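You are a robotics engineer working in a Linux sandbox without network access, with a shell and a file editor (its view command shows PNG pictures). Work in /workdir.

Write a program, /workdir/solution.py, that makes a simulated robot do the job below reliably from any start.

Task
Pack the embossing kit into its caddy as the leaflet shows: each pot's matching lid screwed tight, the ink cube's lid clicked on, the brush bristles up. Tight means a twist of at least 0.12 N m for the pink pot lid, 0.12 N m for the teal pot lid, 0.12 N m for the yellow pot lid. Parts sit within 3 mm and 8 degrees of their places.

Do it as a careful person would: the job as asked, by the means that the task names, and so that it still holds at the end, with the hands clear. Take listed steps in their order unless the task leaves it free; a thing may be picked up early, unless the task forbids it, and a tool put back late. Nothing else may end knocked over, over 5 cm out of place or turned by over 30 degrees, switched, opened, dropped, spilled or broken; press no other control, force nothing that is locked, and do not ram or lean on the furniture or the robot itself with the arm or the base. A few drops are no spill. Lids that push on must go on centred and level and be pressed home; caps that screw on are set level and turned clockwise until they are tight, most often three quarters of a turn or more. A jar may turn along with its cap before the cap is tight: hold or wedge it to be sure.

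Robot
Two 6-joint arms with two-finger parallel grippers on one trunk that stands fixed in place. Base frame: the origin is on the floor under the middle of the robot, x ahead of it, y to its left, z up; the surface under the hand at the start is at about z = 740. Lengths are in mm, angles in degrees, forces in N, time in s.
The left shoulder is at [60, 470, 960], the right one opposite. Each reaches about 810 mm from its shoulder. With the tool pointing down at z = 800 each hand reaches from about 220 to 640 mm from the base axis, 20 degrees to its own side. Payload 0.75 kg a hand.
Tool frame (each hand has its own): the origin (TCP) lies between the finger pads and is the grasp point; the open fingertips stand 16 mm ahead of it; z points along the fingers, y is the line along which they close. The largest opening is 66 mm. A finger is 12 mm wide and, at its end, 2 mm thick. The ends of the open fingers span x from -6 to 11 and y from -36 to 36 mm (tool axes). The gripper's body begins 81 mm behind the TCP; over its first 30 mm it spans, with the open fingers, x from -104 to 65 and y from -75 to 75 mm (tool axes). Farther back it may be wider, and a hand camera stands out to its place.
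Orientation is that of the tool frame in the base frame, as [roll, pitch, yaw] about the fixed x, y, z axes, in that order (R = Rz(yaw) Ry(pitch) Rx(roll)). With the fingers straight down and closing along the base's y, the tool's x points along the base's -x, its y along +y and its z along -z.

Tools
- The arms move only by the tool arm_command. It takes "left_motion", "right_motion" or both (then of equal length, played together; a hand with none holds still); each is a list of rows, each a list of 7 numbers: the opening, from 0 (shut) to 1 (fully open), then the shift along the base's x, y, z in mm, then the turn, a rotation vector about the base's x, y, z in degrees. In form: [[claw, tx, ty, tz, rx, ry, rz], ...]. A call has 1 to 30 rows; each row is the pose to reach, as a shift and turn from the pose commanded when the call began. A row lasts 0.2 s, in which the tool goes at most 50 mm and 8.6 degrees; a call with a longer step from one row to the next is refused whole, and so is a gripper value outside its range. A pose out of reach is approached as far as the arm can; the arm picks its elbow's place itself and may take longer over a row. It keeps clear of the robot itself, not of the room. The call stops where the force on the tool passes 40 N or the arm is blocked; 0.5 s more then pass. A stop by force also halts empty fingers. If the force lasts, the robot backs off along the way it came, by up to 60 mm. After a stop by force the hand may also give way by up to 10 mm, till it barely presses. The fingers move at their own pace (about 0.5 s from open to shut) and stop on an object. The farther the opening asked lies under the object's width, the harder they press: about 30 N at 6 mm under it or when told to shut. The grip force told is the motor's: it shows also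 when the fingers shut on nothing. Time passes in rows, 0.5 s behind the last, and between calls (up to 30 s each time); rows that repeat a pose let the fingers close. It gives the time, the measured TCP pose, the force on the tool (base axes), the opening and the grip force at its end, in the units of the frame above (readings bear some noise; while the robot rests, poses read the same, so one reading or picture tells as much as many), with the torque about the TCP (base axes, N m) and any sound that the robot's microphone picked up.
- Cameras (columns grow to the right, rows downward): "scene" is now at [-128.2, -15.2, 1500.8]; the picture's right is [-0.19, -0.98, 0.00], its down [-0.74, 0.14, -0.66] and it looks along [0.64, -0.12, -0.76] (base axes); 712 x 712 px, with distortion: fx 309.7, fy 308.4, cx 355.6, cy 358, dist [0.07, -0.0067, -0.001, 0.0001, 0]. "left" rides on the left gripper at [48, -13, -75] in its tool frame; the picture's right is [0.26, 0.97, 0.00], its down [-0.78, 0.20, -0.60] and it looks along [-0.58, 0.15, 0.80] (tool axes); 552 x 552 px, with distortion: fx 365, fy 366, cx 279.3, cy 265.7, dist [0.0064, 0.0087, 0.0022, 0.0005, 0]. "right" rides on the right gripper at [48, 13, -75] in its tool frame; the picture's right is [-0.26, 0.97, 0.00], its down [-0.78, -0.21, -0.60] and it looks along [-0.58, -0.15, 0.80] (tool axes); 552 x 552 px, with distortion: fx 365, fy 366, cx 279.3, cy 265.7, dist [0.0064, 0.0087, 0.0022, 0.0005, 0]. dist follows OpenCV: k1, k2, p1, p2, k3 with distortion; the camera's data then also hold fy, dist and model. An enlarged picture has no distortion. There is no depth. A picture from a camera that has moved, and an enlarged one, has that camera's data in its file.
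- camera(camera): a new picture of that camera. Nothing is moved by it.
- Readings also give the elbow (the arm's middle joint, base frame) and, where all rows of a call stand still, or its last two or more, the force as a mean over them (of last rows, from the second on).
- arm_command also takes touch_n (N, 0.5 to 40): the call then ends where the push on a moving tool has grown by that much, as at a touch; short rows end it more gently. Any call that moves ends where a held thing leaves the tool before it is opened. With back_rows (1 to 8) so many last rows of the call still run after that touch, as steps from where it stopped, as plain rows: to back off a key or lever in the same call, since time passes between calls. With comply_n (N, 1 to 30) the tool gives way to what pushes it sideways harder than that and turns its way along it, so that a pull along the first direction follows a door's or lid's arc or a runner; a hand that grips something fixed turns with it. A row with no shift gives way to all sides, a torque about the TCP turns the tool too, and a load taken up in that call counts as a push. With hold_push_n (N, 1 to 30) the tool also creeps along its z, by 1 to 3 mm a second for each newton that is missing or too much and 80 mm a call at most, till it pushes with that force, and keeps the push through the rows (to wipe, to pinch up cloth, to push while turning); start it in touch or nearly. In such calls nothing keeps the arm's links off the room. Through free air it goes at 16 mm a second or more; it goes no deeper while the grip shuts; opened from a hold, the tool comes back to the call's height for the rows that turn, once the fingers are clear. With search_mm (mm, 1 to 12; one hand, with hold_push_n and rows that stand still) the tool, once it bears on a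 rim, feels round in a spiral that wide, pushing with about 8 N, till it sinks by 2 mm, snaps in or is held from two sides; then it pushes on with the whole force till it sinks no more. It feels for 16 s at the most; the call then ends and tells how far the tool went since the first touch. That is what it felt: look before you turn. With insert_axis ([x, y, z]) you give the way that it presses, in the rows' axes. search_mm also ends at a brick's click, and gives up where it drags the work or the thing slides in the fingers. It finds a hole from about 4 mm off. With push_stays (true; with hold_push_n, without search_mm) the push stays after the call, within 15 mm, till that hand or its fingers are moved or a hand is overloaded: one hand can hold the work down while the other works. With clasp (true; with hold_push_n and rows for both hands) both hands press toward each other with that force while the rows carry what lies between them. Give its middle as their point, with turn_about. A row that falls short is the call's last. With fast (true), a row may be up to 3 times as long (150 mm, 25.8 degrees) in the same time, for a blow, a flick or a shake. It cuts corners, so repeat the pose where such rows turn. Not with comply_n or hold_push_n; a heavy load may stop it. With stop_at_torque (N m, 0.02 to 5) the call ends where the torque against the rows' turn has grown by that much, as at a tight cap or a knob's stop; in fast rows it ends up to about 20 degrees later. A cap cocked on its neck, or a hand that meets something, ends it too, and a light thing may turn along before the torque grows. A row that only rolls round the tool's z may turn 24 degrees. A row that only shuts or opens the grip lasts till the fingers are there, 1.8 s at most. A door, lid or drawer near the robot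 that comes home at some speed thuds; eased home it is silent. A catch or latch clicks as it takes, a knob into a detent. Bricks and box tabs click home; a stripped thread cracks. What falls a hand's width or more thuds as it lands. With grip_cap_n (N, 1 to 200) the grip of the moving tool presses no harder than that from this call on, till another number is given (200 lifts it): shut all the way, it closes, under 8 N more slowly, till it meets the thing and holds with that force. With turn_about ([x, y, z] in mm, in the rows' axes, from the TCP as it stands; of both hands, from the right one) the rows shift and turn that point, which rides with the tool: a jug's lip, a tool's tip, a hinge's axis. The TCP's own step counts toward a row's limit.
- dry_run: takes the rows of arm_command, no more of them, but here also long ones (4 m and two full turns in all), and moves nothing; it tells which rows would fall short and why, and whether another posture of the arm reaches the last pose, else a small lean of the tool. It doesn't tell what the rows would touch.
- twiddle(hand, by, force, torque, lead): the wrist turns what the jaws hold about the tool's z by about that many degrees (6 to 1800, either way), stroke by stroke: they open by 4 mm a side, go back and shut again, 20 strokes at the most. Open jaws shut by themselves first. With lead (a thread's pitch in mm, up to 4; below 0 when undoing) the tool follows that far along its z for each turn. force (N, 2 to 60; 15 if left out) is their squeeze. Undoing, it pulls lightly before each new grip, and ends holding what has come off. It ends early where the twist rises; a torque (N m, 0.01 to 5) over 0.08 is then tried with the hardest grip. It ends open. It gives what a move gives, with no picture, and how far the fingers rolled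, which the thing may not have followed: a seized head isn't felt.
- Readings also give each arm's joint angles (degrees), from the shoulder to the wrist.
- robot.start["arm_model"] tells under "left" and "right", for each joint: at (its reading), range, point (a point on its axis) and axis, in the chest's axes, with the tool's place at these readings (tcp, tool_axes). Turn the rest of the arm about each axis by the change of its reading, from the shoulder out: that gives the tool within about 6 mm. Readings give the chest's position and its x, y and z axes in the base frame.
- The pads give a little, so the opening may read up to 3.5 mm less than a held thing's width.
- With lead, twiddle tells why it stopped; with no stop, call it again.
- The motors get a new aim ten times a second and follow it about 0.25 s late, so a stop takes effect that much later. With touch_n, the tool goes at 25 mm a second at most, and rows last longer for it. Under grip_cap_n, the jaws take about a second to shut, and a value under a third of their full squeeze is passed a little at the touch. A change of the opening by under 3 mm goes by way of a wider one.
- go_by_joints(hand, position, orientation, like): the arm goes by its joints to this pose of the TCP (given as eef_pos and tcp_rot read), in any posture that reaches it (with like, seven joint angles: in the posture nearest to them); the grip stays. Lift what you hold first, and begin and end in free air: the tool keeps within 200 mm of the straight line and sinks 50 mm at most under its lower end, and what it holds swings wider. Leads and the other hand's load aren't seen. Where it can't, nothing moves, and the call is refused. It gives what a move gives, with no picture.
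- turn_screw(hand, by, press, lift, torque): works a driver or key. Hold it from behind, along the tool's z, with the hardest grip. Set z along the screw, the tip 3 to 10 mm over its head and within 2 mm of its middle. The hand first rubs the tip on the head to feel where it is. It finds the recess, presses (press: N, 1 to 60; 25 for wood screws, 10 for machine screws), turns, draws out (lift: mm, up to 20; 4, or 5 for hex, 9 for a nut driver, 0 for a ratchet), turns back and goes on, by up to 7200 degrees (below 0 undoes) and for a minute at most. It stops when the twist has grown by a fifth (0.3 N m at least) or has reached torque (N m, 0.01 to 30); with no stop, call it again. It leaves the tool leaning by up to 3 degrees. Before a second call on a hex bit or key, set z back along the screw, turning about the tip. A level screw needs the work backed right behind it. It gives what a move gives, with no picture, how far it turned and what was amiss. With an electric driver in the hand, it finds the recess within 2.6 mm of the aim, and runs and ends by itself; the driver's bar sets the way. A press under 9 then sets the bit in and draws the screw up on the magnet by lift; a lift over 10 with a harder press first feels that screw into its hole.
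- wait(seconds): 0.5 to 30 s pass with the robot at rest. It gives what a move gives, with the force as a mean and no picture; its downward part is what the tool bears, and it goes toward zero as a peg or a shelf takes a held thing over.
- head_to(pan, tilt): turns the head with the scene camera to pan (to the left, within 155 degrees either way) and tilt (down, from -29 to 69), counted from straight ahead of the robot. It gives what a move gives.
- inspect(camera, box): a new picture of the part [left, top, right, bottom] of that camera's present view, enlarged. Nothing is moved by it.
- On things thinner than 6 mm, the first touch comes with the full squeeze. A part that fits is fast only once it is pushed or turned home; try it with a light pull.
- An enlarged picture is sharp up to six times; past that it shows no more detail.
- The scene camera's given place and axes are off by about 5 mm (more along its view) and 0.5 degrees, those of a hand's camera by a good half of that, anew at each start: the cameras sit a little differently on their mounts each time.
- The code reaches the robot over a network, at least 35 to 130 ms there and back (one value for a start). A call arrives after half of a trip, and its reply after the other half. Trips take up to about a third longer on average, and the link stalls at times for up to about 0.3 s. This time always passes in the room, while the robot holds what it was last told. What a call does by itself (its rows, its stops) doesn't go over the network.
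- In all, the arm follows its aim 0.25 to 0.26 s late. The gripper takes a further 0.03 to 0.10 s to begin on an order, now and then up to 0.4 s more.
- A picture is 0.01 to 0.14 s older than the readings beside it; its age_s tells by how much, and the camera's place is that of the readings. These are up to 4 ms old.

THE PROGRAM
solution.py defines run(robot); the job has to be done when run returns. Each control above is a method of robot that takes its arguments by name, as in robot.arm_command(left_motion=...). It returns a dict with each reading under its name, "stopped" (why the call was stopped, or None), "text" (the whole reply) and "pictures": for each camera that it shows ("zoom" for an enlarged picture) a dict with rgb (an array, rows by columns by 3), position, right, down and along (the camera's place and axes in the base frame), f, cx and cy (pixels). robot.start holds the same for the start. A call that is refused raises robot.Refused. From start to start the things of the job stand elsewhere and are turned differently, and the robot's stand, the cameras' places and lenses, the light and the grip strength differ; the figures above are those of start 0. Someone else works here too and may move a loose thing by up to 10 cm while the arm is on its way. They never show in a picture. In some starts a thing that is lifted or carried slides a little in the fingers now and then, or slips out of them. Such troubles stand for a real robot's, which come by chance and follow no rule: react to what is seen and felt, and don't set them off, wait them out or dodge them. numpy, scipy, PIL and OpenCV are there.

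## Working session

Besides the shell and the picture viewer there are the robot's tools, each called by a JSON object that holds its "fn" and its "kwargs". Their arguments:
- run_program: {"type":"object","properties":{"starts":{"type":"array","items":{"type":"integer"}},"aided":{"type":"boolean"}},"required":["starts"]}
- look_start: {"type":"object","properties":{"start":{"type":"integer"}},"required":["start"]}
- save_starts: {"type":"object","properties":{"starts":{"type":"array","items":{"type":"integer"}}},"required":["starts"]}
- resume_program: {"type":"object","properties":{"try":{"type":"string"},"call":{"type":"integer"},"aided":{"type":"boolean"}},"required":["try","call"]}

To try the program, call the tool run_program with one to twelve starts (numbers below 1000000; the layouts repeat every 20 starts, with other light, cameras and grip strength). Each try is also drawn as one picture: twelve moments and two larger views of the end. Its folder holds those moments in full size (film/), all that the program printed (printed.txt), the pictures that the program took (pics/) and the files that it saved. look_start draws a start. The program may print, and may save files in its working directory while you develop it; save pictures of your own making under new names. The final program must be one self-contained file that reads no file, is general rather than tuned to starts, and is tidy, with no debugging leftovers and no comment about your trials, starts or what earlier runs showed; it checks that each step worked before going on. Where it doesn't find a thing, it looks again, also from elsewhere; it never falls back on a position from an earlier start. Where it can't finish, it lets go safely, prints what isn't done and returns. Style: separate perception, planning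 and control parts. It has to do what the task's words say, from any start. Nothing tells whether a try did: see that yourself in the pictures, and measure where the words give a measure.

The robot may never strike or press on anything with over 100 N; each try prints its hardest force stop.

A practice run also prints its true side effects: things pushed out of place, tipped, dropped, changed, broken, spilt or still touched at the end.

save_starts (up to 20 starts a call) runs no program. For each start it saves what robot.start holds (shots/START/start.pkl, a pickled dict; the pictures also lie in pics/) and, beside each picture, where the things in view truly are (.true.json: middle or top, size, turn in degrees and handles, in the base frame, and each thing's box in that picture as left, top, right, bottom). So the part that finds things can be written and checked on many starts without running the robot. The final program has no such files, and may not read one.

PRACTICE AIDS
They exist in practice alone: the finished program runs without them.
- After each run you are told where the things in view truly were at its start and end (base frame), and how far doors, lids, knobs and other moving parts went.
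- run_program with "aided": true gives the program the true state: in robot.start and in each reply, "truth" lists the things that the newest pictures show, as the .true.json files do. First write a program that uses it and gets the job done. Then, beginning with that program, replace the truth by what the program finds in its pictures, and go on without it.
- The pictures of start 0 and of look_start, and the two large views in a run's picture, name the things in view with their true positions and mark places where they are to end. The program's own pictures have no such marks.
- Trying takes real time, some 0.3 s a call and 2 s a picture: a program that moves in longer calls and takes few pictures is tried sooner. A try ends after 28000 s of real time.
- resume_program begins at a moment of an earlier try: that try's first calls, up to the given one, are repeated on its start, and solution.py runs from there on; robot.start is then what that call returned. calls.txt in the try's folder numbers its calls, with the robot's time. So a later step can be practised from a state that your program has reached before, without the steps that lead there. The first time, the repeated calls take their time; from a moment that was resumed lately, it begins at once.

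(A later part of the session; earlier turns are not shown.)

```bash
cd /workdir && cat src/f_hand.py src/g_plan.py
```

```text
class HandCamera:
    """Measures the things near a hand, and by the caddy and the fingers where that hand truly is."""

    def __init__(self, robot, world, model):
        self.robot, self.world, self.model = robot, world, model
        self.gains, self.sightings = [], []
        self.view = self.joints = self.gap = None

    @property
    def tool(self):
        return self.model.tool(self.joints)

    def look(self, gap):
        side = self.model.side
        picture = self.robot.camera(camera=side)["pictures"][side]
        self.joints, self.gap = self.model.chain.solve(pose_of_camera(picture) @ inverse(self.model.mount)), gap
        self.view = View(picture, self.model.camera(self.joints), np.median(self.gains or [np.ones(3)], 0))

    def clear_view(self, *clouds):
        """The last view without the fingers and without other clouds of points in the tool frame."""
        fingers = [finger_corners(self.gap, side, 70) for side in (1, -1)]
        return self.view.without([apply(self.tool, points) for points in (*fingers, *clouds)], 3)

    def measure(self, thing, load=None):
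        """Bring the pose of a thing in the last view up to date."""
        world, view = self.world, self.clear_view(*([load.cage] if load else []))
        seated = thing in world.parts and world.sits(thing)
        if seated or thing is world.caddy:
            start, others = levelled(thing.frame), world.besides(thing, world.board)
            freedom = spread_of([5, 5, 0.2 if seated and not thing.under else 1], [0.2, 0.2, 2])
            fit = max((fit_thing(view, thing, start, others, 8, freedom, width=width) for width in (4, 10)),
                      key=lambda fit: fit.support)
        else:
            fit = best_fit(world, view, thing, [thing.frame], 10)
        if fit.support < 0.45 or fit.likeness < 0:
            raise Setback(f"the {thing.name} is not where it was")
        if seated:
            world.move(world.caddy, nudged(world.caddy.frame, step_between(world.place_of(thing), fit.frame)[:2]))
        world.move(thing, fit.frame)

    def grasp_on(self, load):
        """The tool's pose in the frame of the part that it holds, as the last view shows it."""
        view, expected = self.clear_view().placed(inverse(self.tool) @ self.view.frame), inverse(load.grasp)
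        pivoted = [about(PADS, Y * angle) @ expected for angle in range(-32, 33, 4)]
        fits = [fit_thing(view, load.part, expected, [], 1, BETWEEN_FINGERS, width=2),
                fit_thing(view, load.part, expected, [], 8, BETWEEN_FINGERS, pivoted, width=4),
                *(fit_thing(view, load.part, start, [], 8, BETWEEN_FINGERS) for start in pivoted[2::3])]
        fit = max(fits, key=lambda fit: fit.support - np.sqrt(np.linalg.norm(step_between(expected, fit.frame))) / 20)
        if fit.support < 0.4:
            raise Setback(f"the {load.part.name} is not to be made out in the hand")
        return inverse(fuse(fit.frame, fit.spread, squared_up(fit.frame, load.part), BETWEEN_FINGERS))

    def calibrate(self):
        """Improve the arm's model by the fingers and the caddy in the last view; tells whether both were seen."""
        view, caddy = self.view, self.world.caddy
        edges = finger_edges(self.gap, apply(inverse(self.tool), view.eye))
        fingers = fit_edges(view, lambda _: edges, best_shifted(view, [self.tool], edges, 36), self.tool,
                            spread_of(5, 0.05), 6)
        if fingers.support < 0.5:
            return False
        self.learn(fingers.frame, fingers.spread + spread_of(0.2, 20), self.model.tool)
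        rolls = [nudged(caddy.frame, np.r_[0, 0, 0, roll * view.frame[:3, 2]]) for roll in (-10, -5, 5, 10)]
        seen = fit_thing(self.clear_view(), caddy, caddy.frame, self.world.besides(caddy, self.world.board), 50,
                         spread_of(40, 10), rolls)
        if seen.support < 0.7:
            return False
        self.learn(seen.frame, seen.spread, lambda _: caddy.frame)
        self.gains.append(balance_on_board(self.clear_view(), self.world))
        return True

    def learn(self, seen, spread, truth):
        """Fit the model's errors to all sightings, with one more of a frame whose true pose is known."""
        model = self.model
        weights = np.linalg.inv(np.linalg.cholesky(spread))
        self.sightings.append((self.joints, inverse(self.view.frame) @ seen, weights, truth))

        def misfit(errors):
            model.errors = errors * model.ERROR_SIZES
            return np.r_[errors, self.misses().ravel()]

        misfit(least_squares(misfit, model.errors / model.ERROR_SIZES, loss="soft_l1", f_scale=3, max_nfev=40).x)
        self.view = self.view.placed(model.camera(self.joints))

    def misses(self):
        """How far each sighting is from what the model makes of it, in standard deviations."""
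        return np.array([weights @ step_between(self.model.camera(q) @ seen, truth(q))
                         for q, seen, weights, truth in self.sightings])


PADS = np.array([3.4, 0, 10])
BETWEEN_FINGERS = spread_of([6, 0.5, 6], [1, 12, 1])


def squared_up(frame, part):
    """The pose in the tool frame that a part takes when the fingers close on it."""
    across = max([*frame[:3, :2].T, *-frame[:3, :2].T], key=lambda axis: axis[1])
    if part.round:
        across = unit(Y - frame[1, 2] * frame[:3, 2])
    return nudged(frame, np.r_[-frame[1, 3] * Y, np.degrees(np.cross(across, Y))])


# ---------------------------------------------------------------- planning

# Joint ranges that keep clear of the stops, the stretched elbow and the straight wrist.
LOWEST, HIGHEST = np.array([-170, -60, 27, -100, 19, -168]), np.array([170, 68, 150, 100, 120, 168])
DOWNWARD = np.diag([-1.0, 1, -1])
MOST_TILT = 62
SLACK = 13          # how much wider than a part the fingers open
BERTH = 10          # the room that is kept on the way


class Hold(NamedTuple):
    """A way to hold a part: with which arm, and the tool's pose in the part's frame."""
    part: Part
    reach: "Reach"
    grasp: np.ndarray
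    cost: float = 0.0

    @property
    def cage(self):
        return apply(inverse(self.grasp), self.part.cage)


class Stroke(NamedTuple):
    """A way to turn a lid: with which arm, from which pose relative to the lid's centre, and how far."""
    merit: float
    reach: "Reach"
    start: np.ndarray
    angle: float


def grasp_at(part, pitch):
    """The tool's pose in a part's frame when it holds the part at a slant."""
    slant = np.radians(pitch)
    tip = np.array([PADS[0] + 3 * np.clip(2 * np.sin(slant), -1, 1), 0, FINGERTIP])
    pinch = tip - part.bite * np.array([np.sin(slant), 0, max(abs(np.cos(slant)), 0.75)])
    return pose(part.grip, turn(-Y * pitch) @ DOWNWARD) @ pose(-pinch)


def touch_at(lid, pitch):
    """The tool's pose in a lid's frame when both fingertips bear on its top at a slant."""
    tip = np.array([np.interp(pitch, [-1, 0, 1], [-1.6, 0, 8.4]), 0, FINGERTIP])
    return pose(-lid.foot, turn(-Y * pitch) @ DOWNWARD) @ pose(-tip)


def way_up(tool):
    """The steepest direction in which the open fingers slide off what is between them."""
    return unit(Z - tool[2, 1] * tool[:3, 1])


def raised(tool, height):
    return nudged(tool, way_up(tool) * height)


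class Reach:
    """What one arm can get at, and by which way."""

    def __init__(self, world, model):
        self.world, self.model = world, model
        self.parked = model.joints(pose(model.chain.shoulder + [200, 0, 60], DOWNWARD))

    def balls(self, gap, load=None):
        """Centres and radii of balls that cover the hand, in the tool frame."""
        balls = [(*corner, 0.8 + length / 15) for length in (0, 10, 22, 35, 50, 70) for side in (1, -1)
                 for corner in finger_corners(gap, side, length)[4:]]
        balls += [(x, y, -101, 30) for x in (-15, 15) for y in (-55, 0, 55)]
        balls += [(52, self.model.mount[1, 3], -82, 24), (-82, 0, -105, 38), (-50, 0, -125, 33),
                  (0, 0, -140, 53), (0, 0, -200, 53)]
        return np.array(balls + ([(*point, 2) for point in load.cage[::6]] if load else []))

    def room(self, tools, balls, *ignored):
        """The free distance round each ball at each pose of the tool."""
        return self.world.distance([apply(tool, balls[:, :3]) for tool in tools], *ignored) - balls[:, 3]

    def strain(self, tool):
        """How awkward a pose of the tool is for the arm; infinite if it can't be taken."""
        tilt = 180 - lean(tool)
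        if tilt > MOST_TILT:
            return np.inf
        q = self.model.joints(tool)
        margins = np.minimum(q - LOWEST, HIGHEST - q)
        if margins.min() < 0:
            return np.inf
        return (tilt / 45) ** 2 + 1.5 * np.exp(-margins / [5, 2, 6, 8, 7, 8]).sum() + np.sum((q[[3, 5]] / 250) ** 2)

    def postures(self, tools, part, give):
        """The cost of each pose at a part, and that pose raised by up to so much until the hand is clear."""
        balls, rises = self.balls(part.width + SLACK), np.arange(0, give + 0.1, 0.75)
        for tool in tools:
            cost = self.strain(tool)
            if cost < np.inf:
                room = self.room([raised(tool, rise) for rise in (*rises, give + 4, 25)], balls, part)
                clear = room[:-2].min(1) > 0
                rise = rises[np.argmax(clear)]
                cost += rise / 6 + np.exp(-room[-2:].min() / 2.5) if clear.any() else np.inf
                tool = raised(tool, rise)
            yield cost, tool

    def posture(self, hold, frame, give, near=None):
        """The cost and the tool's pose of the best way to hold a part in a pose, preferably near another."""
        options = self.postures([frame @ like @ hold.grasp for like in hold.part.likes], hold.part, give)
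        if near is not None:
            options = [(cost + np.linalg.norm(step_between(near, tool)[3:]) / 15, tool) for cost, tool in options]
        return min(options, key=lambda option: option[0])

    def joints(self, tool):
        return np.clip(self.model.joints(tool), LOWEST - 3, HIGHEST + 1)

    def path(self, start, goal, gap, load=None, berth=BERTH):
        """Joint angles that lead up, across and down again, no higher than is needed."""
        ends, balls = [self.model.tool(start), self.model.tool(goal)], self.balls(gap, load)
        for level in min(end[2, 3] for end in ends) + np.arange(0, 330, 12):
            up, down = ([q, *(self.joints(raised(end, rise)) for rise in np.arange(level - end[2, 3], 0.1, -12)[::-1])]
                        for q, end in zip((start, goal), ends))
            across = np.linspace(up[-1], down[-1], int(np.abs((down[-1] - up[-1]) / [1, 1, 2, 3, 3, 6]).max()) + 2)
            if self.room(map(self.model.tool, across), balls).min() > berth:
                return np.array([*up, *across, *down[::-1]])
        raise Setback(f"the {self.model.side} hand has no free way")

    def viewpoint(self, tool, point, gap, load=None):
        """Joint angles at which the hand, turned as in a pose, sees a point past its fingers and its load."""
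        ahead, distance = (20, 110) if load else (2, 55)
        for more in range(0, 150, 10):
            q = self.joints(pose(point, tool[:3, :3]) @ pose([-ahead, 0, -distance - more]))
            if self.room([self.model.tool(q)], self.balls(gap, load)).min() > BERTH + 4:
                return q
        raise Setback(f"the {self.model.side} hand has no place to look from")

    def lookouts(self, point, distance):
        """Joint angles from which the camera sees a point, each as unlike those before it as can be."""
        aiming = pose(-Z * distance, turn(-X * 14)) @ inverse(self.model.mount)
        tools = [pose(point, turn(Z * bearing) @ turn(Y * slant) @ DOWNWARD @ turn(Z * roll)) @ aiming
                 for bearing, slant, roll in grid(range(0, 360, 30), (5, 25, 45), range(0, 360, 30))]
        tools = sorted((tool for tool in tools if self.strain(tool) < 2), key=self.strain)
        rooms = self.room(tools, self.balls(OPENING)).min(1) if tools else []
        options = np.array([self.joints(tool) for tool, room in zip(tools, rooms) if room > 45])
        unlike = np.full(len(options), np.inf)
        for _ in options:
            q = options[np.argmax(unlike)]
            unlike = np.minimum(unlike, np.linalg.norm((options - q) * [2, 2, 1, 1, 1, 0.6], axis=1))
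            yield q

    def strokes(self, lid):
        """For each slant of the hand, its longest clockwise turn on a lid."""
        for pitch in range(-40, 60, 10):
            tools = [pose(lid.frame[:3, 3], turn(-Z * yaw)) @ touch_at(lid, pitch) for yaw in range(0, 360, 5)]
            free = np.array([cost < np.inf for cost, _ in self.postures(tools, lid, 0)])
            joints = np.array([self.model.joints(tool) for tool in tools])
            steps = np.roll(joints, -1, 0) - joints
            # The shoulder must not rise in a stroke: its friction would upset the pressure on the lid.
            smooth = free & np.roll(free, -1) & (np.abs(steps).max(1) < 15) & (steps[:, 1] > -0.15)
            runs = [np.argmin(np.roll(smooth, -first)) for first in range(len(tools))]
            angle = min(5 * max(runs) - 10, 280)
            first = (np.argmax(runs) + (5 * max(runs) - angle) // 10) % len(tools)
            if angle >= 20:
                merit = min(angle, 100) - 1.2 * abs(pitch) - 5 * self.strain(tools[(first + angle // 10) % len(tools)])
                yield Stroke(merit, self, nudged(tools[first], -lid.frame[:3, 3]), angle)

    def turning(self, lid, stroke, angle, force):
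        """The joint angles of a stroke, the slower the firmer it is. The hand rolls ahead as the fingers bend."""
        shares = np.linspace(0, angle, int(angle * force / 70) + 2)
        return np.array([self.joints(pose(lid.frame[:3, 3], turn(-Z * share)) @ stroke.start
                                     @ pose(rotation=turn(Z * min(share, force) / 2))) for share in shares])


TAKING, LEAVING = 3, 6      # how far above its best height a part may be gripped, and let go


def all_holds(part, reaches):
    return [Hold(part, reach, grasp_at(part, pitch), min(((pitch - part.pitch) / (25 if part.pitch else 90)) ** 2, 3))
            for reach in reaches for pitch in range(-180, 180, 10)]


def usable(holds, frame, give):
    """Those holds that also work with the part in this pose, the cheapest first."""
    holds = [hold._replace(cost=hold.cost + hold.reach.posture(hold, frame, give)[0]) for hold in holds]
    return sorted((hold for hold in holds if hold.cost < np.inf), key=lambda hold: hold.cost)


def free_spots(world, part, reaches, count):
    """Bare spots of the board that lie well for some arms."""
    spots = apply(world.board.frame, grid(range(-110, 111, 20), range(-320, 321, 20), [world.board.height / 2]))
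    room = world.distance(spots + Z * 10, world.board, part, table=False)
    span = np.array([np.linalg.norm((spots - reach.model.chain.shoulder)[:, :2], axis=1) for reach in reaches])
    merit = np.where(room > part.radius + 12, room - np.abs(span - 480).max(0) / 3, -np.inf)
    for _ in range(count):
        best = spots[np.argmax(merit)]
        if merit.max() > -np.inf:
            yield best
        merit[np.linalg.norm(spots - best, axis=1) < 50] = -np.inf


def route(world, reaches, holds, direct=True):
    """The best of some holds, and where to set the part down on its way; None if it goes straight to its place."""
    part, place = holds[0].part, world.place_of(holds[0].part)
    moves = [(hold.cost, hold, None) for hold in usable(holds, place, LEAVING)[:1] if direct]
    if moves and moves[0][0] < 4:
        return moves[0][1:]
    onward = usable(all_holds(part, reaches), place, LEAVING)
    spots = [*free_spots(world, part, [holds[0].reach, onward[0].reach], 5)] if onward else []
    upright = [part.resting(spot, turn(Z * yaw)) for spot in spots for yaw in range(0, 1 if part.round else 90, 30)]
    lying = [part.resting(spot, turn(Z * yaw) @ turn(Y * 90)) for spot in spots[:3] for yaw in range(0, 360, 30)]
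    if part is world.brush:
        upright = world.sockets(part)[1:]
    for rests in (upright, lying):
        for rest in rests:
            for arrival in usable(holds, rest, LEAVING)[:1]:
                moves += [(arrival.cost + hold.cost + 2, arrival, rest) for hold in usable(onward, rest, TAKING)[:1]]
        if moves:
            return min(moves, key=lambda move: move[0])[1:]
        onward += [hold for rest in upright[:2] for hold in usable(all_holds(part, reaches), rest, LEAVING)]
    raise Setback(f"the {part.name} can't be brought to its place")
```

```bash
cd /workdir && cat src/h_arm.py src/i_job.py
```

```text
# ---------------------------------------------------------------- control: one arm

# Of the joints in N m per radian, with the elbow's friction and the fingers' give counted in.
STIFFNESS = np.array([43, 265, 430, 45, 27, 10.4])
WRIST, SHOULDER_AND_WRIST = [3, 4, 5], [1, 3, 4, 5]


class Arm:
    """Moves one arm along joint paths, allowing for the lag of its soft joints."""

    def __init__(self, robot, side):
        self.robot, self.side, self.reply = robot, side, robot.start
        self.model = ArmModel(robot.start, side)
        self.opening = OPENING
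        self.command, self.anchored = self.joints, False
        self.clicked = False

    def reading(self, name):
        return np.array(self.reply[f"{self.side}_{name}"])

    @property
    def joints(self):
        return self.model.chain.solve(pose_read(self.reply, self.side))

    @property
    def tool(self):
        return self.model.tool(self.joints)

    @property
    def gap(self):
        return float(self.reading("finger_gap"))

    def lag(self, q, way):
        """By how much the command leads each joint while that moves the given way, or rests."""
        reach = np.linalg.norm((self.model.chain.links(q)[1][3] - self.model.chain.shoulder)[:2])
        up = np.array([0.1, -0.45, -0.1, 0.08, 0.05, 0.1])
        down = np.array([-0.1, -0.0044 * reach, -0.65, -0.08, -0.05, -0.1])
        return (up + down + np.sign(way) * (up - down)) / 2

    def yielding(self, q, point):
        """By how much the command leads each joint per newton with which a point of the tool presses down."""
        return np.degrees(-np.degrees(self.model.chain.slopes(q, point)[2]) / 1000 / STIFFNESS)

    def anchor(self):
        """Make the commanded pose known again, by commanding the present one outright."""
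        self.command = self.joints + self.lag(self.joints, 0)
        goal = self.model.chain.forward(self.command)
        with contextlib.suppress(self.robot.Refused):
            self.reply = self.robot.go_by_joints(
                hand=self.side, position=goal[:3, 3].tolist(), like=self.reading("joint angles").tolist(),
                orientation=Rotation.from_matrix(goal[:3, :3]).as_euler("xyz", degrees=True).tolist())

    def send(self, steps, **options):
        rows = [[min(self.opening / OPENING, 1.0), *map(float, step)] for step in steps]
        self.reply = self.robot.arm_command(**{f"{self.side}_motion": rows}, **options)
        self.clicked |= bool(re.search("heard.*(snap|click)", self.reply["text"]))
        if self.reply["stopped"] or "out of reach" in self.reply["text"]:
            raise Setback(self.reply["stopped"] or f"the {self.side} arm fell short")

    def play(self, commands, rest=1, **options):
        """Command these joint angles one after the other."""
        if not self.anchored:
            self.anchor()
        aims = [self.model.chain.forward(self.command)]
        for command in commands:
            step = step_between(aims[-1], self.model.chain.forward(command))
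            count = int(max(np.linalg.norm(step[:3]) / 48, np.linalg.norm(step[3:]) / 8.3)) + 1
            aims += [nudged(aims[-1], step * (i + 1) / count) for i in range(count)]
        aims += aims[-1:] * rest
        self.anchored = False
        for first in range(0, len(aims) - 1, 30):
            self.send([step_between(aims[first], aim) for aim in aims[first + 1:first + 31]], **options)
        self.command, self.anchored = [self.command, *commands][-1], True

    def follow(self, path, rest=1):
        """Move along joint angles."""
        start = last = self.joints
        resting = np.abs(path - start).max(0) < 0.01
        lag, commands = np.where(resting | (not self.anchored), self.lag(start, 0), self.command - start), []
        for q in path:
            way = q - last
            moving, wanted = np.abs(way) > 0.05, self.lag(q, way)
            lag = np.where(moving & ((np.abs(q - start) > 1.5) | ((wanted - lag) * way > 0)), wanted, lag)
            last = np.where(moving, q, last)
            commands.append(q + lag)
        self.play(commands, rest)

    def travel(self, path):
        """Move along joint angles at an even pace, easing in and out, and come to rest."""
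        tools = [self.model.tool(q) for q in path]
        steps = np.array([step_between(a, b) for a, b in zip(tools, tools[1:])])
        rows = np.maximum(np.linalg.norm(steps[:, :3], axis=1) / 22, np.linalg.norm(steps[:, 3:], axis=1) / 5)
        rows = np.r_[0, np.cumsum(rows + 1e-6)]
        marks = rows[-1] * np.sin(np.linspace(0, np.pi / 2, int(rows[-1]) + 5)[1:]) ** 2
        self.follow(np.array([np.interp(marks, rows, angles) for angles in path.T]).T, rest=2)
        if np.abs(self.joints - path[-1]).max() > 4:
            self.anchored = False
            raise Setback(f"the {self.side} arm has not arrived")

    def glide(self, point, shift, pace, joints=SHOULDER_AND_WRIST, facing=None):
        """Shift a point of the tool a short way, leaving the joints that stick most at rest."""
        start = self.joints
        goal = self.model.joints_for_shift(start, point, shift, joints, facing)
        self.follow(np.linspace(start, goal, int(np.linalg.norm(shift) / pace) + 2)[1:])

    def miss(self, goal, point):
        """How far a point of the tool is beside the line through its goal, and how far above that goal."""
        miss = apply(self.tool, point) - apply(goal, point)
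        height = miss @ way_up(goal)
        return miss - height * way_up(goal), height

    def home_in(self, goal, point, tolerance):
        """Bring a point of the tool onto the line through its goal, with the wrist alone."""
        way, swing = way_up(goal), goal[:3, 2]
        for tolerance in np.geomspace(tolerance, 2, 8):
            aside = self.miss(goal, point)[0]
            if np.linalg.norm(aside) < tolerance:
                return
            self.glide(point, way * (aside @ swing) / (way @ swing) - aside, 10, WRIST, goal)
        raise Setback(f"the {self.side} hand does not get to its place")

    def lower(self, goal, point, height=0.0):
        """Let a point of the tool gently down to some height above its goal; tells at which height it ends."""
        softness = -self.model.chain.slopes(self.joints, point)[2] @ self.yielding(self.joints, point)
        (aside, now), stalls = self.miss(goal, point), 0
        while now > height + 0.7 and stalls < 2:
            step, before = min(np.clip(3.5 * softness, 2.5, 5), now - height), now
            self.glide(point, -aside - step * way_up(goal), 4, facing=goal)
            aside, now = self.miss(goal, point)
            stalls = stalls + 1 if before - now < 0.2 * step + 0.2 else 0
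        return now

    def grip(self, opening):
        self.opening = opening
        self.play([], rest=4)

    def press(self, point, force, path=None, **options):
        """Press down with a point of the tool by leading the soft joints, where they are or along a path."""
        path = [self.joints] if path is None else path
        commands = [q + self.lag(q, path[-1] - path[0] + 1.5) + force * self.yielding(q, point) for q in path]
        rows = int(np.abs(commands[0] - self.command).max() / 0.8)
        self.play([*np.linspace(self.command, commands[0], 2 + rows)[1:-1], *commands], rest=2, **options)

    def twist(self, point, force, path, **options):
        """Press along a path and ease off again; tells whether a torque has stopped the turn."""
        self.press(point, force, path[:1])
        try:
            self.press(point, force, path, **options)
        except Setback as stop:
            if "torque" not in str(stop):
                raise
        stopped = not self.anchored
        self.press(point, 0, [min(path, key=lambda q: np.linalg.norm(q - self.joints))])
        return stopped

    def relax(self):
        """Stop pressing, and stay."""
        self.follow([self.joints])

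    def rub(self, goal, point, radius):
        """Lead a point of the tool round its goal while pressing lightly, so that a load finds its way in."""
        start, aside = self.joints, self.miss(goal, point)[0]
        shifts = [np.r_[radius * bearing, 0] - aside for bearing in (np.zeros(2), *COMPASS, np.zeros(2))]
        self.press(point, 3, [self.model.joints_for_shift(start, point, shift, WRIST, goal) for shift in shifts])


# ---------------------------------------------------------------- control: what a hand does

LIFT = 24
TIGHT = 0.125       # N m
THREAD = 490        # degrees that surely run a lid down its thread
LOST_MOTION = 5     # degrees of a stroke that the lid may not follow
LIGHTLY, FIRMLY = 11, 25        # N on a lid, to run it down and to tighten it
TIPS_APART = 31     # the opening with which both fingertips bear on a lid


class Hand:
    """Takes, sets down and fastens parts, guided by its own camera."""

    def __init__(self, robot, world, side):
        self.world, self.arm = world, Arm(robot, side)
        self.camera, self.reach = HandCamera(robot, world, self.arm.model), Reach(world, self.arm.model)
        self.load = self.origin = None
        self.calibrated = False

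    def go(self, joints):
        arm, berth = self.arm, BERTH if self.calibrated else 35
        if not arm.anchored:
            arm.anchor()
        arm.travel(self.reach.path(arm.joints, joints, max(arm.gap, arm.opening), self.load, berth))

    def park(self):
        self.arm.opening = OPENING
        if np.abs(self.arm.joints - self.reach.parked).max() > 8:
            self.go(self.reach.parked)

    def look(self):
        """Take a picture, and see in it how the load lies in the fingers by now."""
        self.camera.look(self.arm.gap)
        if self.load:
            self.check_grip(self.load.part)
            self.load = self.load._replace(grasp=self.camera.grasp_on(self.load), cost=0.0)

    def grips(self, part):
        return -5 < self.arm.gap - part.width < 2.5

    def check_grip(self, part):
        if not self.grips(part):
            raise Setback(f"the {part.name} is not between the fingers")

    def calibrate(self):
        """Look at the caddy in several postures, to learn how the readings differ from the truth."""
        self.camera.sightings, seen = [], 0
        for joints in itertools.islice(self.reach.lookouts(self.world.caddy.frame[:3, 3], 280), 12):
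            self.go(joints)
            self.look()
            seen += self.camera.calibrate()
            if seen == 6:
                break
        if seen < 4 or np.abs(self.camera.misses()).max() > 12:
            raise Setback(f"the {self.arm.side} hand's views of the caddy don't agree")
        self.calibrated = True

    def inspect(self, thing, tool, point):
        """Measure a thing from nearby, with the hand turned as it will be there."""
        self.go(self.reach.viewpoint(tool, point, self.arm.gap, self.load))
        self.look()
        self.camera.measure(thing, self.load)

    def posture(self, hold, frame, give, near=None):
        cost, tool = self.reach.posture(hold, frame, give * 1.3, near)
        if cost == np.inf:
            raise Setback(f"the hand has no room at the {hold.part.name}")
        return tool

    def come_down(self, goal, spot, opening):
        """Bring the fingers down to a pose, minding a spot between them; tells that spot in the tool frame."""
        arm, point = self.arm, apply(inverse(goal), spot)
        arm.opening = opening
        self.go(self.reach.joints(raised(goal, 14)))
        arm.home_in(goal, point, 0.8)
        if arm.lower(goal, point) > 4:
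            raise Setback("the fingers meet something on their way down")
        return point

    def let_go(self, part):
        self.load = None
        self.arm.relax()
        if self.arm.opening == 0:
            self.arm.grip(part.width + SLACK)
        self.arm.glide(PADS, way_up(self.arm.tool) * 20, 6)

    def pick(self, hold):
        part, arm, expected = hold.part, self.arm, hold.part.frame
        goal = self.posture(hold, part.frame, TAKING)
        self.inspect(part, goal, apply(part.frame, part.grip))
        if self.world.sits(part) or lean(inverse(expected) @ part.frame) > 15:
            raise Setback(f"the {part.name} does not lie as it seemed")
        self.come_down(self.posture(hold, part.frame, TAKING, goal), apply(part.frame, part.grip), part.width + SLACK)
        arm.grip(0)
        self.check_grip(part)
        self.load = hold._replace(grasp=inverse(squared_up(inverse(arm.tool) @ part.frame, part)))
        self.origin = self.reach.joints(nudged(arm.tool, Z * LIFT))
        part.frame, part.turned = None, 0
        arm.glide(PADS, Z * LIFT, 5)
        self.look()

    def hover(self, rest, goal, height):
        """Hold the load above a pose, however it has slid in the fingers; tells the tool's pose down there."""
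        for _ in range(4):
            grasp = self.load.grasp
            goal = self.posture(self.load, rest, LEAVING, goal)
            self.go(self.reach.joints(raised(goal, height)))
            self.look()
            if np.linalg.norm(step_between(grasp, self.load.grasp)) < 3:
                return goal @ inverse(grasp) @ self.load.grasp
        raise Setback(f"the {self.load.part.name} keeps sliding in the fingers")

    def put(self, rest=None):
        """Set the load down in a pose, or else in its place, which is measured first."""
        world, arm, part = self.world, self.arm, self.load.part
        goal = self.posture(self.load, world.place_of(part) if rest is None else rest, LEAVING)
        if rest is None:
            self.inspect(part.under or world.caddy, goal, apply(world.place_of(part), part.foot + Z * part.entry))
            rest = part.under.frame @ pose(part.place - part.under.place) if part.under else world.place_of(part)
        goal = self.hover(rest, goal, part.entry + 10)
        foot = apply(inverse(self.load.grasp), part.foot)
        arm.lower(goal, foot, part.entry + 5)
        arm.home_in(goal, foot, 0.4)
        arm.clicked = False
        for radius in (2, 3.5, 5, None):
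            if arm.lower(goal, foot) < min(part.entry - 3, 5):
                break
            if radius is None:
                raise Setback(f"the {part.name} does not go in")
            arm.rub(goal, foot, radius)
        if part.under:
            arm.press(foot, 4)
            part.fastened = arm.clicked and not part.round
        part.frame = rest
        self.let_go(part)

    def put_back(self):
        """Set a load down where it was taken from."""
        if self.load:
            self.go(self.origin)
            self.arm.glide(PADS, -Z * (LIFT - 2), 4)
            self.let_go(self.load.part)

    def click_on(self, hold):
        """Press the ink cube's lid home with the fingertips."""
        lid, arm = hold.part, self.arm
        goal = self.posture(hold, lid.frame, 0)
        self.inspect(lid, goal, lid.frame[:3, 3])
        arm.clicked = False
        tips = self.come_down(self.posture(hold, lid.frame, 0, goal), apply(lid.frame, -lid.foot), TIPS_APART)
        arm.press(tips, 14)
        lid.fastened = arm.clicked
        self.let_go(lid)
        if not lid.fastened:
            raise Setback(f"the {lid.name} has not clicked")

    def turn_lid(self, lid, stroke, angle, force, **options):
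        """Turn a screw lid with the fingertips pressed on its top; tells whether a torque has stopped it."""
        self.arm.opening = OPENING
        self.inspect(lid, stroke.start, lid.frame[:3, 3])
        tips = self.come_down(nudged(stroke.start, lid.frame[:3, 3]), lid.frame[:3, 3] - lid.foot, TIPS_APART)
        path = self.reach.turning(lid, stroke, angle, force)
        stopped = self.arm.twist(tips, force, path - path[0] + self.arm.joints, **options)
        self.let_go(lid)
        return stopped

    def screw_on(self, lid, stroke):
        """Screw a lid tight from above. The pressure on it wedges the pot against the floor of its well."""
        while lid.turned < THREAD:
            self.turn_lid(lid, stroke, stroke.angle, LIGHTLY)
            lid.turned += stroke.angle - LOST_MOTION
        angle = min(stroke.angle, 45)
        self.turn_lid(lid, stroke, angle, FIRMLY)
        lid.fastened = self.turn_lid(lid, stroke, angle, FIRMLY, stop_at_torque=TIGHT)
        if not lid.fastened:
            raise Setback(f"the {lid.name} does not feel tight")

    def recover(self):
        """Get clear of whatever the hand is at, keeping a load that is still well held."""
        arm = self.arm
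        if self.load and not self.grips(self.load.part):
            self.load = None
        if self.reach.room([arm.tool], self.reach.balls(arm.gap, self.load)).min() < BERTH:
            arm.relax()
            if not self.load and arm.opening == 0:
                arm.grip(min(arm.gap + SLACK, OPENING))
            arm.glide(PADS, way_up(arm.tool) * 25, 6)


# ---------------------------------------------------------------- control: the job

class Job:
    """Packs part after part, in the leaflet's order, with a new look at the table before each step."""

    MOST_STEPS = 12     # for one part

    def __init__(self, robot):
        self.robot, self.world = robot, World()
        self.head = HeadCamera(robot, self.world)
        self.hands = [Hand(robot, self.world, side) for side in ("left", "right")]
        self.hand_of = {hand.reach: hand for hand in self.hands}
        self.steps = Counter()

    def undone(self):
        return [part for part in self.world.parts if not self.world.sits(part) or part.under and not part.fastened]

    def next_part(self):
        undone = self.undone()
        return next((part for part in undone
                     if self.steps[part] < self.MOST_STEPS and part.under not in undone and not part.fastened), None)

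    def take_stock(self):
        for hand in self.hands:
            hand.park()
        if self.world.board.frame is None:
            self.head.look_round()
        self.head.survey()

    def hunt(self, part):
        """Look for a part with the hands' cameras, from all round the board."""
        for x, y in grid((0, 170, -170), (0, 250, -250, 450, -450)):
            point = self.world.board.frame[:3, 3] + [x, y, 0]
            hand, other = self.hands[::1 if point[1] > 0 else -1]
            for joints in itertools.islice(hand.reach.lookouts(point, 350), 1):
                other.park()
                hand.go(joints)
                hand.look()
                part.frame = find(self.world, hand.camera.clear_view(), part)
                if part.frame is not None:
                    return hand.park()
        self.steps[part] += self.MOST_STEPS // 2
        raise Setback(f"the {part.name} is nowhere to be seen")

    def carry(self, part):
        """Bring a part to its place, or to a spot from where the next move can."""
        holds = usable(all_holds(part, self.hand_of), part.frame, TAKING)
        if not holds:
            raise Setback(f"no hand can get at the {part.name}")
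        hold, rest = route(self.world, self.hand_of, holds)
        hand = self.hand_of[hold.reach]
        hand.pick(hold)
        hand.put(rest)

    def carry_on(self, hand):
        """Try again to set down a load; after two tries it is put aside, to be gripped afresh."""
        self.steps[hand] += 1
        if self.steps[hand] > 4:
            return hand.put_back()
        hand.go(hand.origin)
        self.head.find_caddy(self.head.look_closely())
        hand.look()
        hand.put(route(self.world, self.hand_of, [hand.load], self.steps[hand] <= 2)[1])

    def fasten(self, lid):
        if lid.round:
            strokes = [stroke for reach in self.hand_of for stroke in reach.strokes(lid)]
            for stroke in sorted(strokes, key=lambda stroke: -stroke.merit):
                return self.hand_of[stroke.reach].screw_on(lid, stroke)
        else:
            holds = [Hold(lid, reach, touch_at(lid, pitch)) for reach in self.hand_of for pitch in range(-50, 60, 10)]
            for hold in usable(holds, lid.frame, 0):
                return self.hand_of[hold.reach].click_on(hold)
        raise Setback(f"no hand can fasten the {lid.name}")

    def step(self):
        """Do the next thing there is to do; tells whether there was one."""
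        for hand in self.hands:
            hand.recover()
            if hand.load:
                self.carry_on(hand)
                return True
            self.steps[hand] = 0
        self.take_stock()
        for hand in self.hands:
            if not hand.calibrated:
                hand.calibrate()
                return True
        part = self.next_part()
        if part:
            self.steps[part] += 1
            if part.frame is None:
                self.hunt(part)
            if not self.world.sits(part):
                self.carry(part)
            elif part.under:
                self.fasten(part)
        return part is not None

    def attempt(self, action):
        """What an action tells; True after a setback."""
        try:
            return action()
        except (Setback, self.robot.Refused) as setback:
            print(f"Setback: {setback}")
            return True

    def run(self):
        for _ in range(self.MOST_STEPS * len(self.world.parts)):
            if not self.attempt(self.step):
                break
        for hand in self.hands:
            for action in (hand.recover, hand.put_back, hand.park):
                self.attempt(action)
        undone = ", ".join(part.name for part in self.undone())
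        print(f"Not done: {undone}." if undone else "The kit is packed.")


def run(robot):
    Job(robot).run()
```

```bash
cd /workdir && cat build.py dev.py lg.sh ed.py
```

```text
"""build.py final | dev [steps=N] [resume=TRY:CALL] [extra=file]"""
import sys,glob,base64
s=''.join(open(f).read() for f in sorted(glob.glob('src/*.py')))
if sys.argv[1]=='dev':
    s+=open('dev.py').read()
    for a in sys.argv[2:]:
        k,v=a.split('=')
        if k=='steps': s+=f'G.stop_steps={v}\n'
        if k=='resume':
            t,c=v.split(':'); s+=f'G.resume={base64.b64encode(open(f"runs/{t}/state_{c}.pkl","rb").read())!r}\n'
        if k=='extra': s+=open(v).read()
compile(s,'solution.py','exec'); open('solution.py','w').write(s); print(len(s.splitlines()),'lines')


# ======== development harness (not part of the final program)
import pickle, time as _time, traceback, base64
np.set_printoptions(precision=2,suppress=True,linewidth=220)
TN={'caddy':'kit caddy','board':'embossing kit project board','leaflet':'embossing kit leaflet','basket':'shirt basket','brush stand':'brush stand','brush':'dusting brush','ink cube':'mini ink cube','ink cube lid':'ink cube lid'}
for _c in POWDERS: TN[_c+' pot']=_c+' powder pot'; TN[_c+' lid']=_c+' pot lid'
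class G: FITS=None; rec=None; depth=0; LOG=None; job=None; save=True; hook=None; stop_steps=None; resume=None
def log(*a): print(f'[{G.rec.n:4d} {G.rec.clock:6.1f}]'+'  '*G.depth,*a,file=G.LOG,flush=True)
class Rec:
    def __init__(s,robot):
        s.r=robot; s.start=robot.start; s.Refused=robot.Refused; s.n=0; s.truth={}; s.f=open('rec.pkl','wb') if G.save else None; s.clock=0; G.rec=s; s.note('start',{},robot.start)
    def note(s,name,kw,r):
        for t in r.get('truth',[]): s.truth[t['name']]=t
        s.clock=r.get('clock',s.clock)
        if s.f:
            d=dict(r); d['pictures']={k:dict(p,rgb=None) for k,p in r.get('pictures',{}).items()}
            pickle.dump((name,kw,d),s.f); s.f.flush()
        extra=[l for l in r['text'].split('\n') if not l.startswith(('stops so','clock','left_','right_','chest','head','left joints','right joints'))]
        if name not in('camera','inspect','start') and extra: log('>>',extra)
    def __getattr__(s,name):
        def call(**kw):
            s.n+=1
            try: r=getattr(s.r,name)(**kw)
            except s.Refused as e:
                if s.f: pickle.dump((name,kw,{'refused':str(e),'pictures':{}}),s.f)
                raise
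            s.note(name,kw,r); return r
        return call
def tru(thing):
    t=G.rec.truth.get(TN.get(thing.name))
    return t and (np.array(t['centre']),t['yaw'],t['tilt'])
def in_caddy(thing):
    t,c=tru(thing),tru(G.job.world.caddy)
    if not t or not c: return None
    return turn(-Z*c[1])@(t[0]-c[0])
def err(thing,frame=None):
    frame=thing.frame if frame is None else frame
    if frame is None: return 'None'
    t=tru(thing); s=f'at {frame[:3,3].round(1)} lean {lean(frame):.1f}'
    if not t: return s
    if thing is G.job.world.caddy or G.job.world.caddy.frame is None: return s+f' yaw {np.degrees(np.arctan2(frame[1,0],frame[0,0])):.1f} TRUE {t}'
    return s+f' ERR {(apply(inverse(G.job.world.caddy.frame),frame[:3,3])-in_caddy(thing)).round(1)} tilt {t[2]}'
def show(v):
    if isinstance(v,Thing): return v.name
    if isinstance(v,Hold): return f'Hold({v.part.name},{v.reach.model.side},pitch {np.degrees(np.arctan2(v.grasp[2,0],-v.grasp[2,2])):.0f},cost {v.cost:.1f})'
    if isinstance(v,Stroke): return f'Stroke({v.reach.model.side} pitch {np.degrees(np.arctan2(v.start[2,0],-v.start[2,2])):.0f} angle {v.angle})'
    if isinstance(v,Hand): return v.arm.side
    if isinstance(v,np.ndarray): return f'<{v[:3,3].round(1)} lean {lean(v):.0f}>' if v.shape==(4,4) else str(v.round(2)) if v.size<8 else f'array{v.shape}'
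    if isinstance(v,float): return f'{v:.3f}'
    if isinstance(v,(tuple,list)): return '('+', '.join(map(show,v[:4]))+')'
    return str(v)[:40]
def trace(cls,name,after=None,quiet=False):
    f=getattr(cls,name)
    def g(self,*a,**k):
        if not quiet: log(name,getattr(self,'side',show(self) if isinstance(self,Hand) else ''),*map(show,a))
        G.depth+=1; t=_time.process_time()
        try: r=f(self,*a,**k)
        except Setback as e:
            if not hasattr(e,'told'): e.told=1; log('!!',name,e)
            raise
        finally: G.depth-=1
        if after: log('  =',name,after(self,r,*a),f'({_time.process_time()-t:.1f}s)')
        if G.hook: G.hook(name,self,r,*a)
        return r
    setattr(cls,name,g)
def state(job):
    return dict(things={t.name:(t.frame,{k:v for k,v in vars(t).items() if k in('fastened','turned')}) for t in job.world.things},head=(job.head.wide.frame,job.head.gain),
        hands=[(h.arm.model.errors,h.arm.command,h.arm.opening,h.arm.anchored,h.camera.gains,h.calibrated,h.origin,h.load and (h.load.part.name,h.load.grasp)) for h in job.hands],
        replies=[dict(h.arm.reply,pictures={}) for h in job.hands],
        start={k:({c:dict(p,rgb=p['rgb'].shape) for c,p in v.items()} if k=='pictures' else v) for k,v in job.robot.start.items()})
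def restore(robot,st):
    now=robot.start
    robot.start=dict(st['start'],pictures={c:dict(p,rgb=np.full(p['rgb'],100,'u1')) for c,p in st['start']['pictures'].items()})
    job=Job(robot); named={t.name:t for t in job.world.things}
    for n,(f,d) in st['things'].items(): named[n].frame=f; vars(named[n]).update(d); 'loose' in d and vars(named[n]).update(fastened=bool(named[n].under) and not d['loose'])
    job.head.wide.frame,job.head.gain=st['head']
    for h,s in zip(job.hands,st['hands']):
        h.arm.model.errors,h.arm.command,h.arm.opening,h.arm.anchored,h.camera.gains,h.calibrated,h.origin,l=s; h.arm.reply=now
        h.load=l and Hold(named[l[0]],h.reach,l[1])
    for h,r in zip(job.hands,st.get('replies',[])): h.arm.reply=r
    return job
def instrument():
    global fit_thing
    ft=fit_thing
    def fit_thing(*a,**k):
        G.fit=ft(*a,**k); G.fits.append(G.fit); del G.fits[:-12]; return G.fit
    G.fits=[]
    fq=lambda f:f'sup {f.support:.2f} like {f.likeness:.2f} shown {f.shown:.2f} doubt {f.doubt:.2f}'
    for n in('carry','carry_on','fasten','hunt'): trace(Job,n)
    for n in('calibrate','pick','put','hover','click_on','screw_on','put_back'): trace(Hand,n)
    trace(Hand,'go',lambda s,r,q:f'{s.arm.side} q {q.round(0)} miss {(s.arm.joints-q).round(2)}',True)
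    trace(Hand,'come_down',lambda s,r,g,*a:f'miss {step_between(g,s.arm.tool).round(1)}',True)
    trace(Arm,'grip',lambda s,r,o:f'gap {s.gap} force {s.reading("gripper_force")}',True)
    trace(Hand,'let_go',lambda s,r,p:f'true {tru(p)} in caddy {in_caddy(p)}'+(f' rel {(tru(p.under)[1]-tru(p)[1])%360} turned {p.turned}' if p.under and tru(p) else ''),True)
    trace(Arm,'twist',lambda s,r,*a:f'{r}',True)
    trace(Arm,'home_in',lambda s,r,g,p,t:f'miss {(apply(s.tool,p)-apply(g,p)).round(2)}',True)
    trace(Arm,'lower',lambda s,r,g,p,*a:f'{a} left {r:.1f} miss {(apply(s.tool,p)-apply(g,p)).round(2)} turn {step_between(g,s.tool)[3:].round(1)} F {s.reading("ft_force")}',True)
    trace(Arm,'press',lambda s,r,p,f,*a:f'{f:.1f} at {apply(s.tool,p).round(1)} F {s.reading("ft_force")} M {s.reading("moment")} q {s.joints.round(0)}',True)
    trace(HandCamera,'measure',lambda s,r,t,*a:f'{t.name} {fq(G.fit)} {err(t)}',True)
    trace(HandCamera,'grasp_on',lambda s,r,l:f'change {step_between(inverse(l.grasp),inverse(r)).round(1)} sup {[round(float(f.support),2) for f in G.fits[-7:]]} {err(l.part,s.tool@inverse(r))}',True)
    trace(HandCamera,'calibrate',lambda s,r:f'{r} {fq(G.fit)} errors {s.model.errors.round(1)} worst {np.abs(s.misses()).max() if s.sightings else 0:.1f}',True)
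    trace(HeadCamera,'survey',lambda s,r:''.join(f'\n{"":20}{t.name:13} {"sits" if t in s.world.parts and s.world.sits(t) else "    "} {err(t)}' for t in [s.world.caddy,s.world.stand,*s.world.parts]),True)
    def keep(name):
        f=getattr(HandCamera,name)
        def g(self,*a):
            if G.FITS: pickle.dump((name,G.rec.n,self.model.side,self.gap,getattr(a[0],'name',None),state(G.job),dict(G.rec.truth)),G.FITS); G.FITS.flush()
            return f(self,*a)
        setattr(HandCamera,name,g)
    keep('measure'); keep('grasp_on')
    step=Job.step
    def step2(self):
        if G.save: pickle.dump(state(self),open(f'state_{G.rec.n}.pkl','wb'))
        if G.stop_steps is not None:
            G.stop_steps-=1
            if G.stop_steps<0: return False
        log('STEP'); return step(self)
    Job.step=step2
def run(robot):
    G.LOG=G.LOG or open('log.txt','w'); G.FITS=open('fits.pkl','wb'); instrument(); rec=Rec(robot)
    try:
        G.job=restore(rec,pickle.loads(base64.b64decode(G.resume))) if G.resume else Job(rec)
        G.job.run()
    except Exception:
        log(traceback.format_exc()); print(traceback.format_exc()[-700:])
    print('calls',rec.n,'clock',rec.clock,'cpu',round(_time.process_time()))
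#!/bin/bash
# lg.sh try from to [extra exclude pattern]
awk -v a=$2 -v b=$3 '/^\[/{n=substr($0,2,4)+0} n>=a&&n<=b' runs/$1/log.txt | grep -v -E "= go |^ {20}|= survey|${4:-XXXX}" | sed -E 's/^\[ *([0-9]+) +[0-9.]+\] */\1 /; s/\(0\.[0-9]s\)//; s/array//g; s/  +/ /g; s/\[ /[/g' | cut -c1-${W:-200}
def sub(f,a,b):
    f='src/'+f; s=open(f).read(); assert s.count(a)==1,(f,a,s.count(a)); open(f,'w').write(s.replace(a,b))
def cut(f,a,b,new):
    f='src/'+f; s=open(f).read(); assert s.count(a)==1,(f,a,s.count(a)); i=s.index(a); j=len(s) if b is None else s.index(b,i+1); open(f,'w').write(s[:i]+new+s[j:])
```

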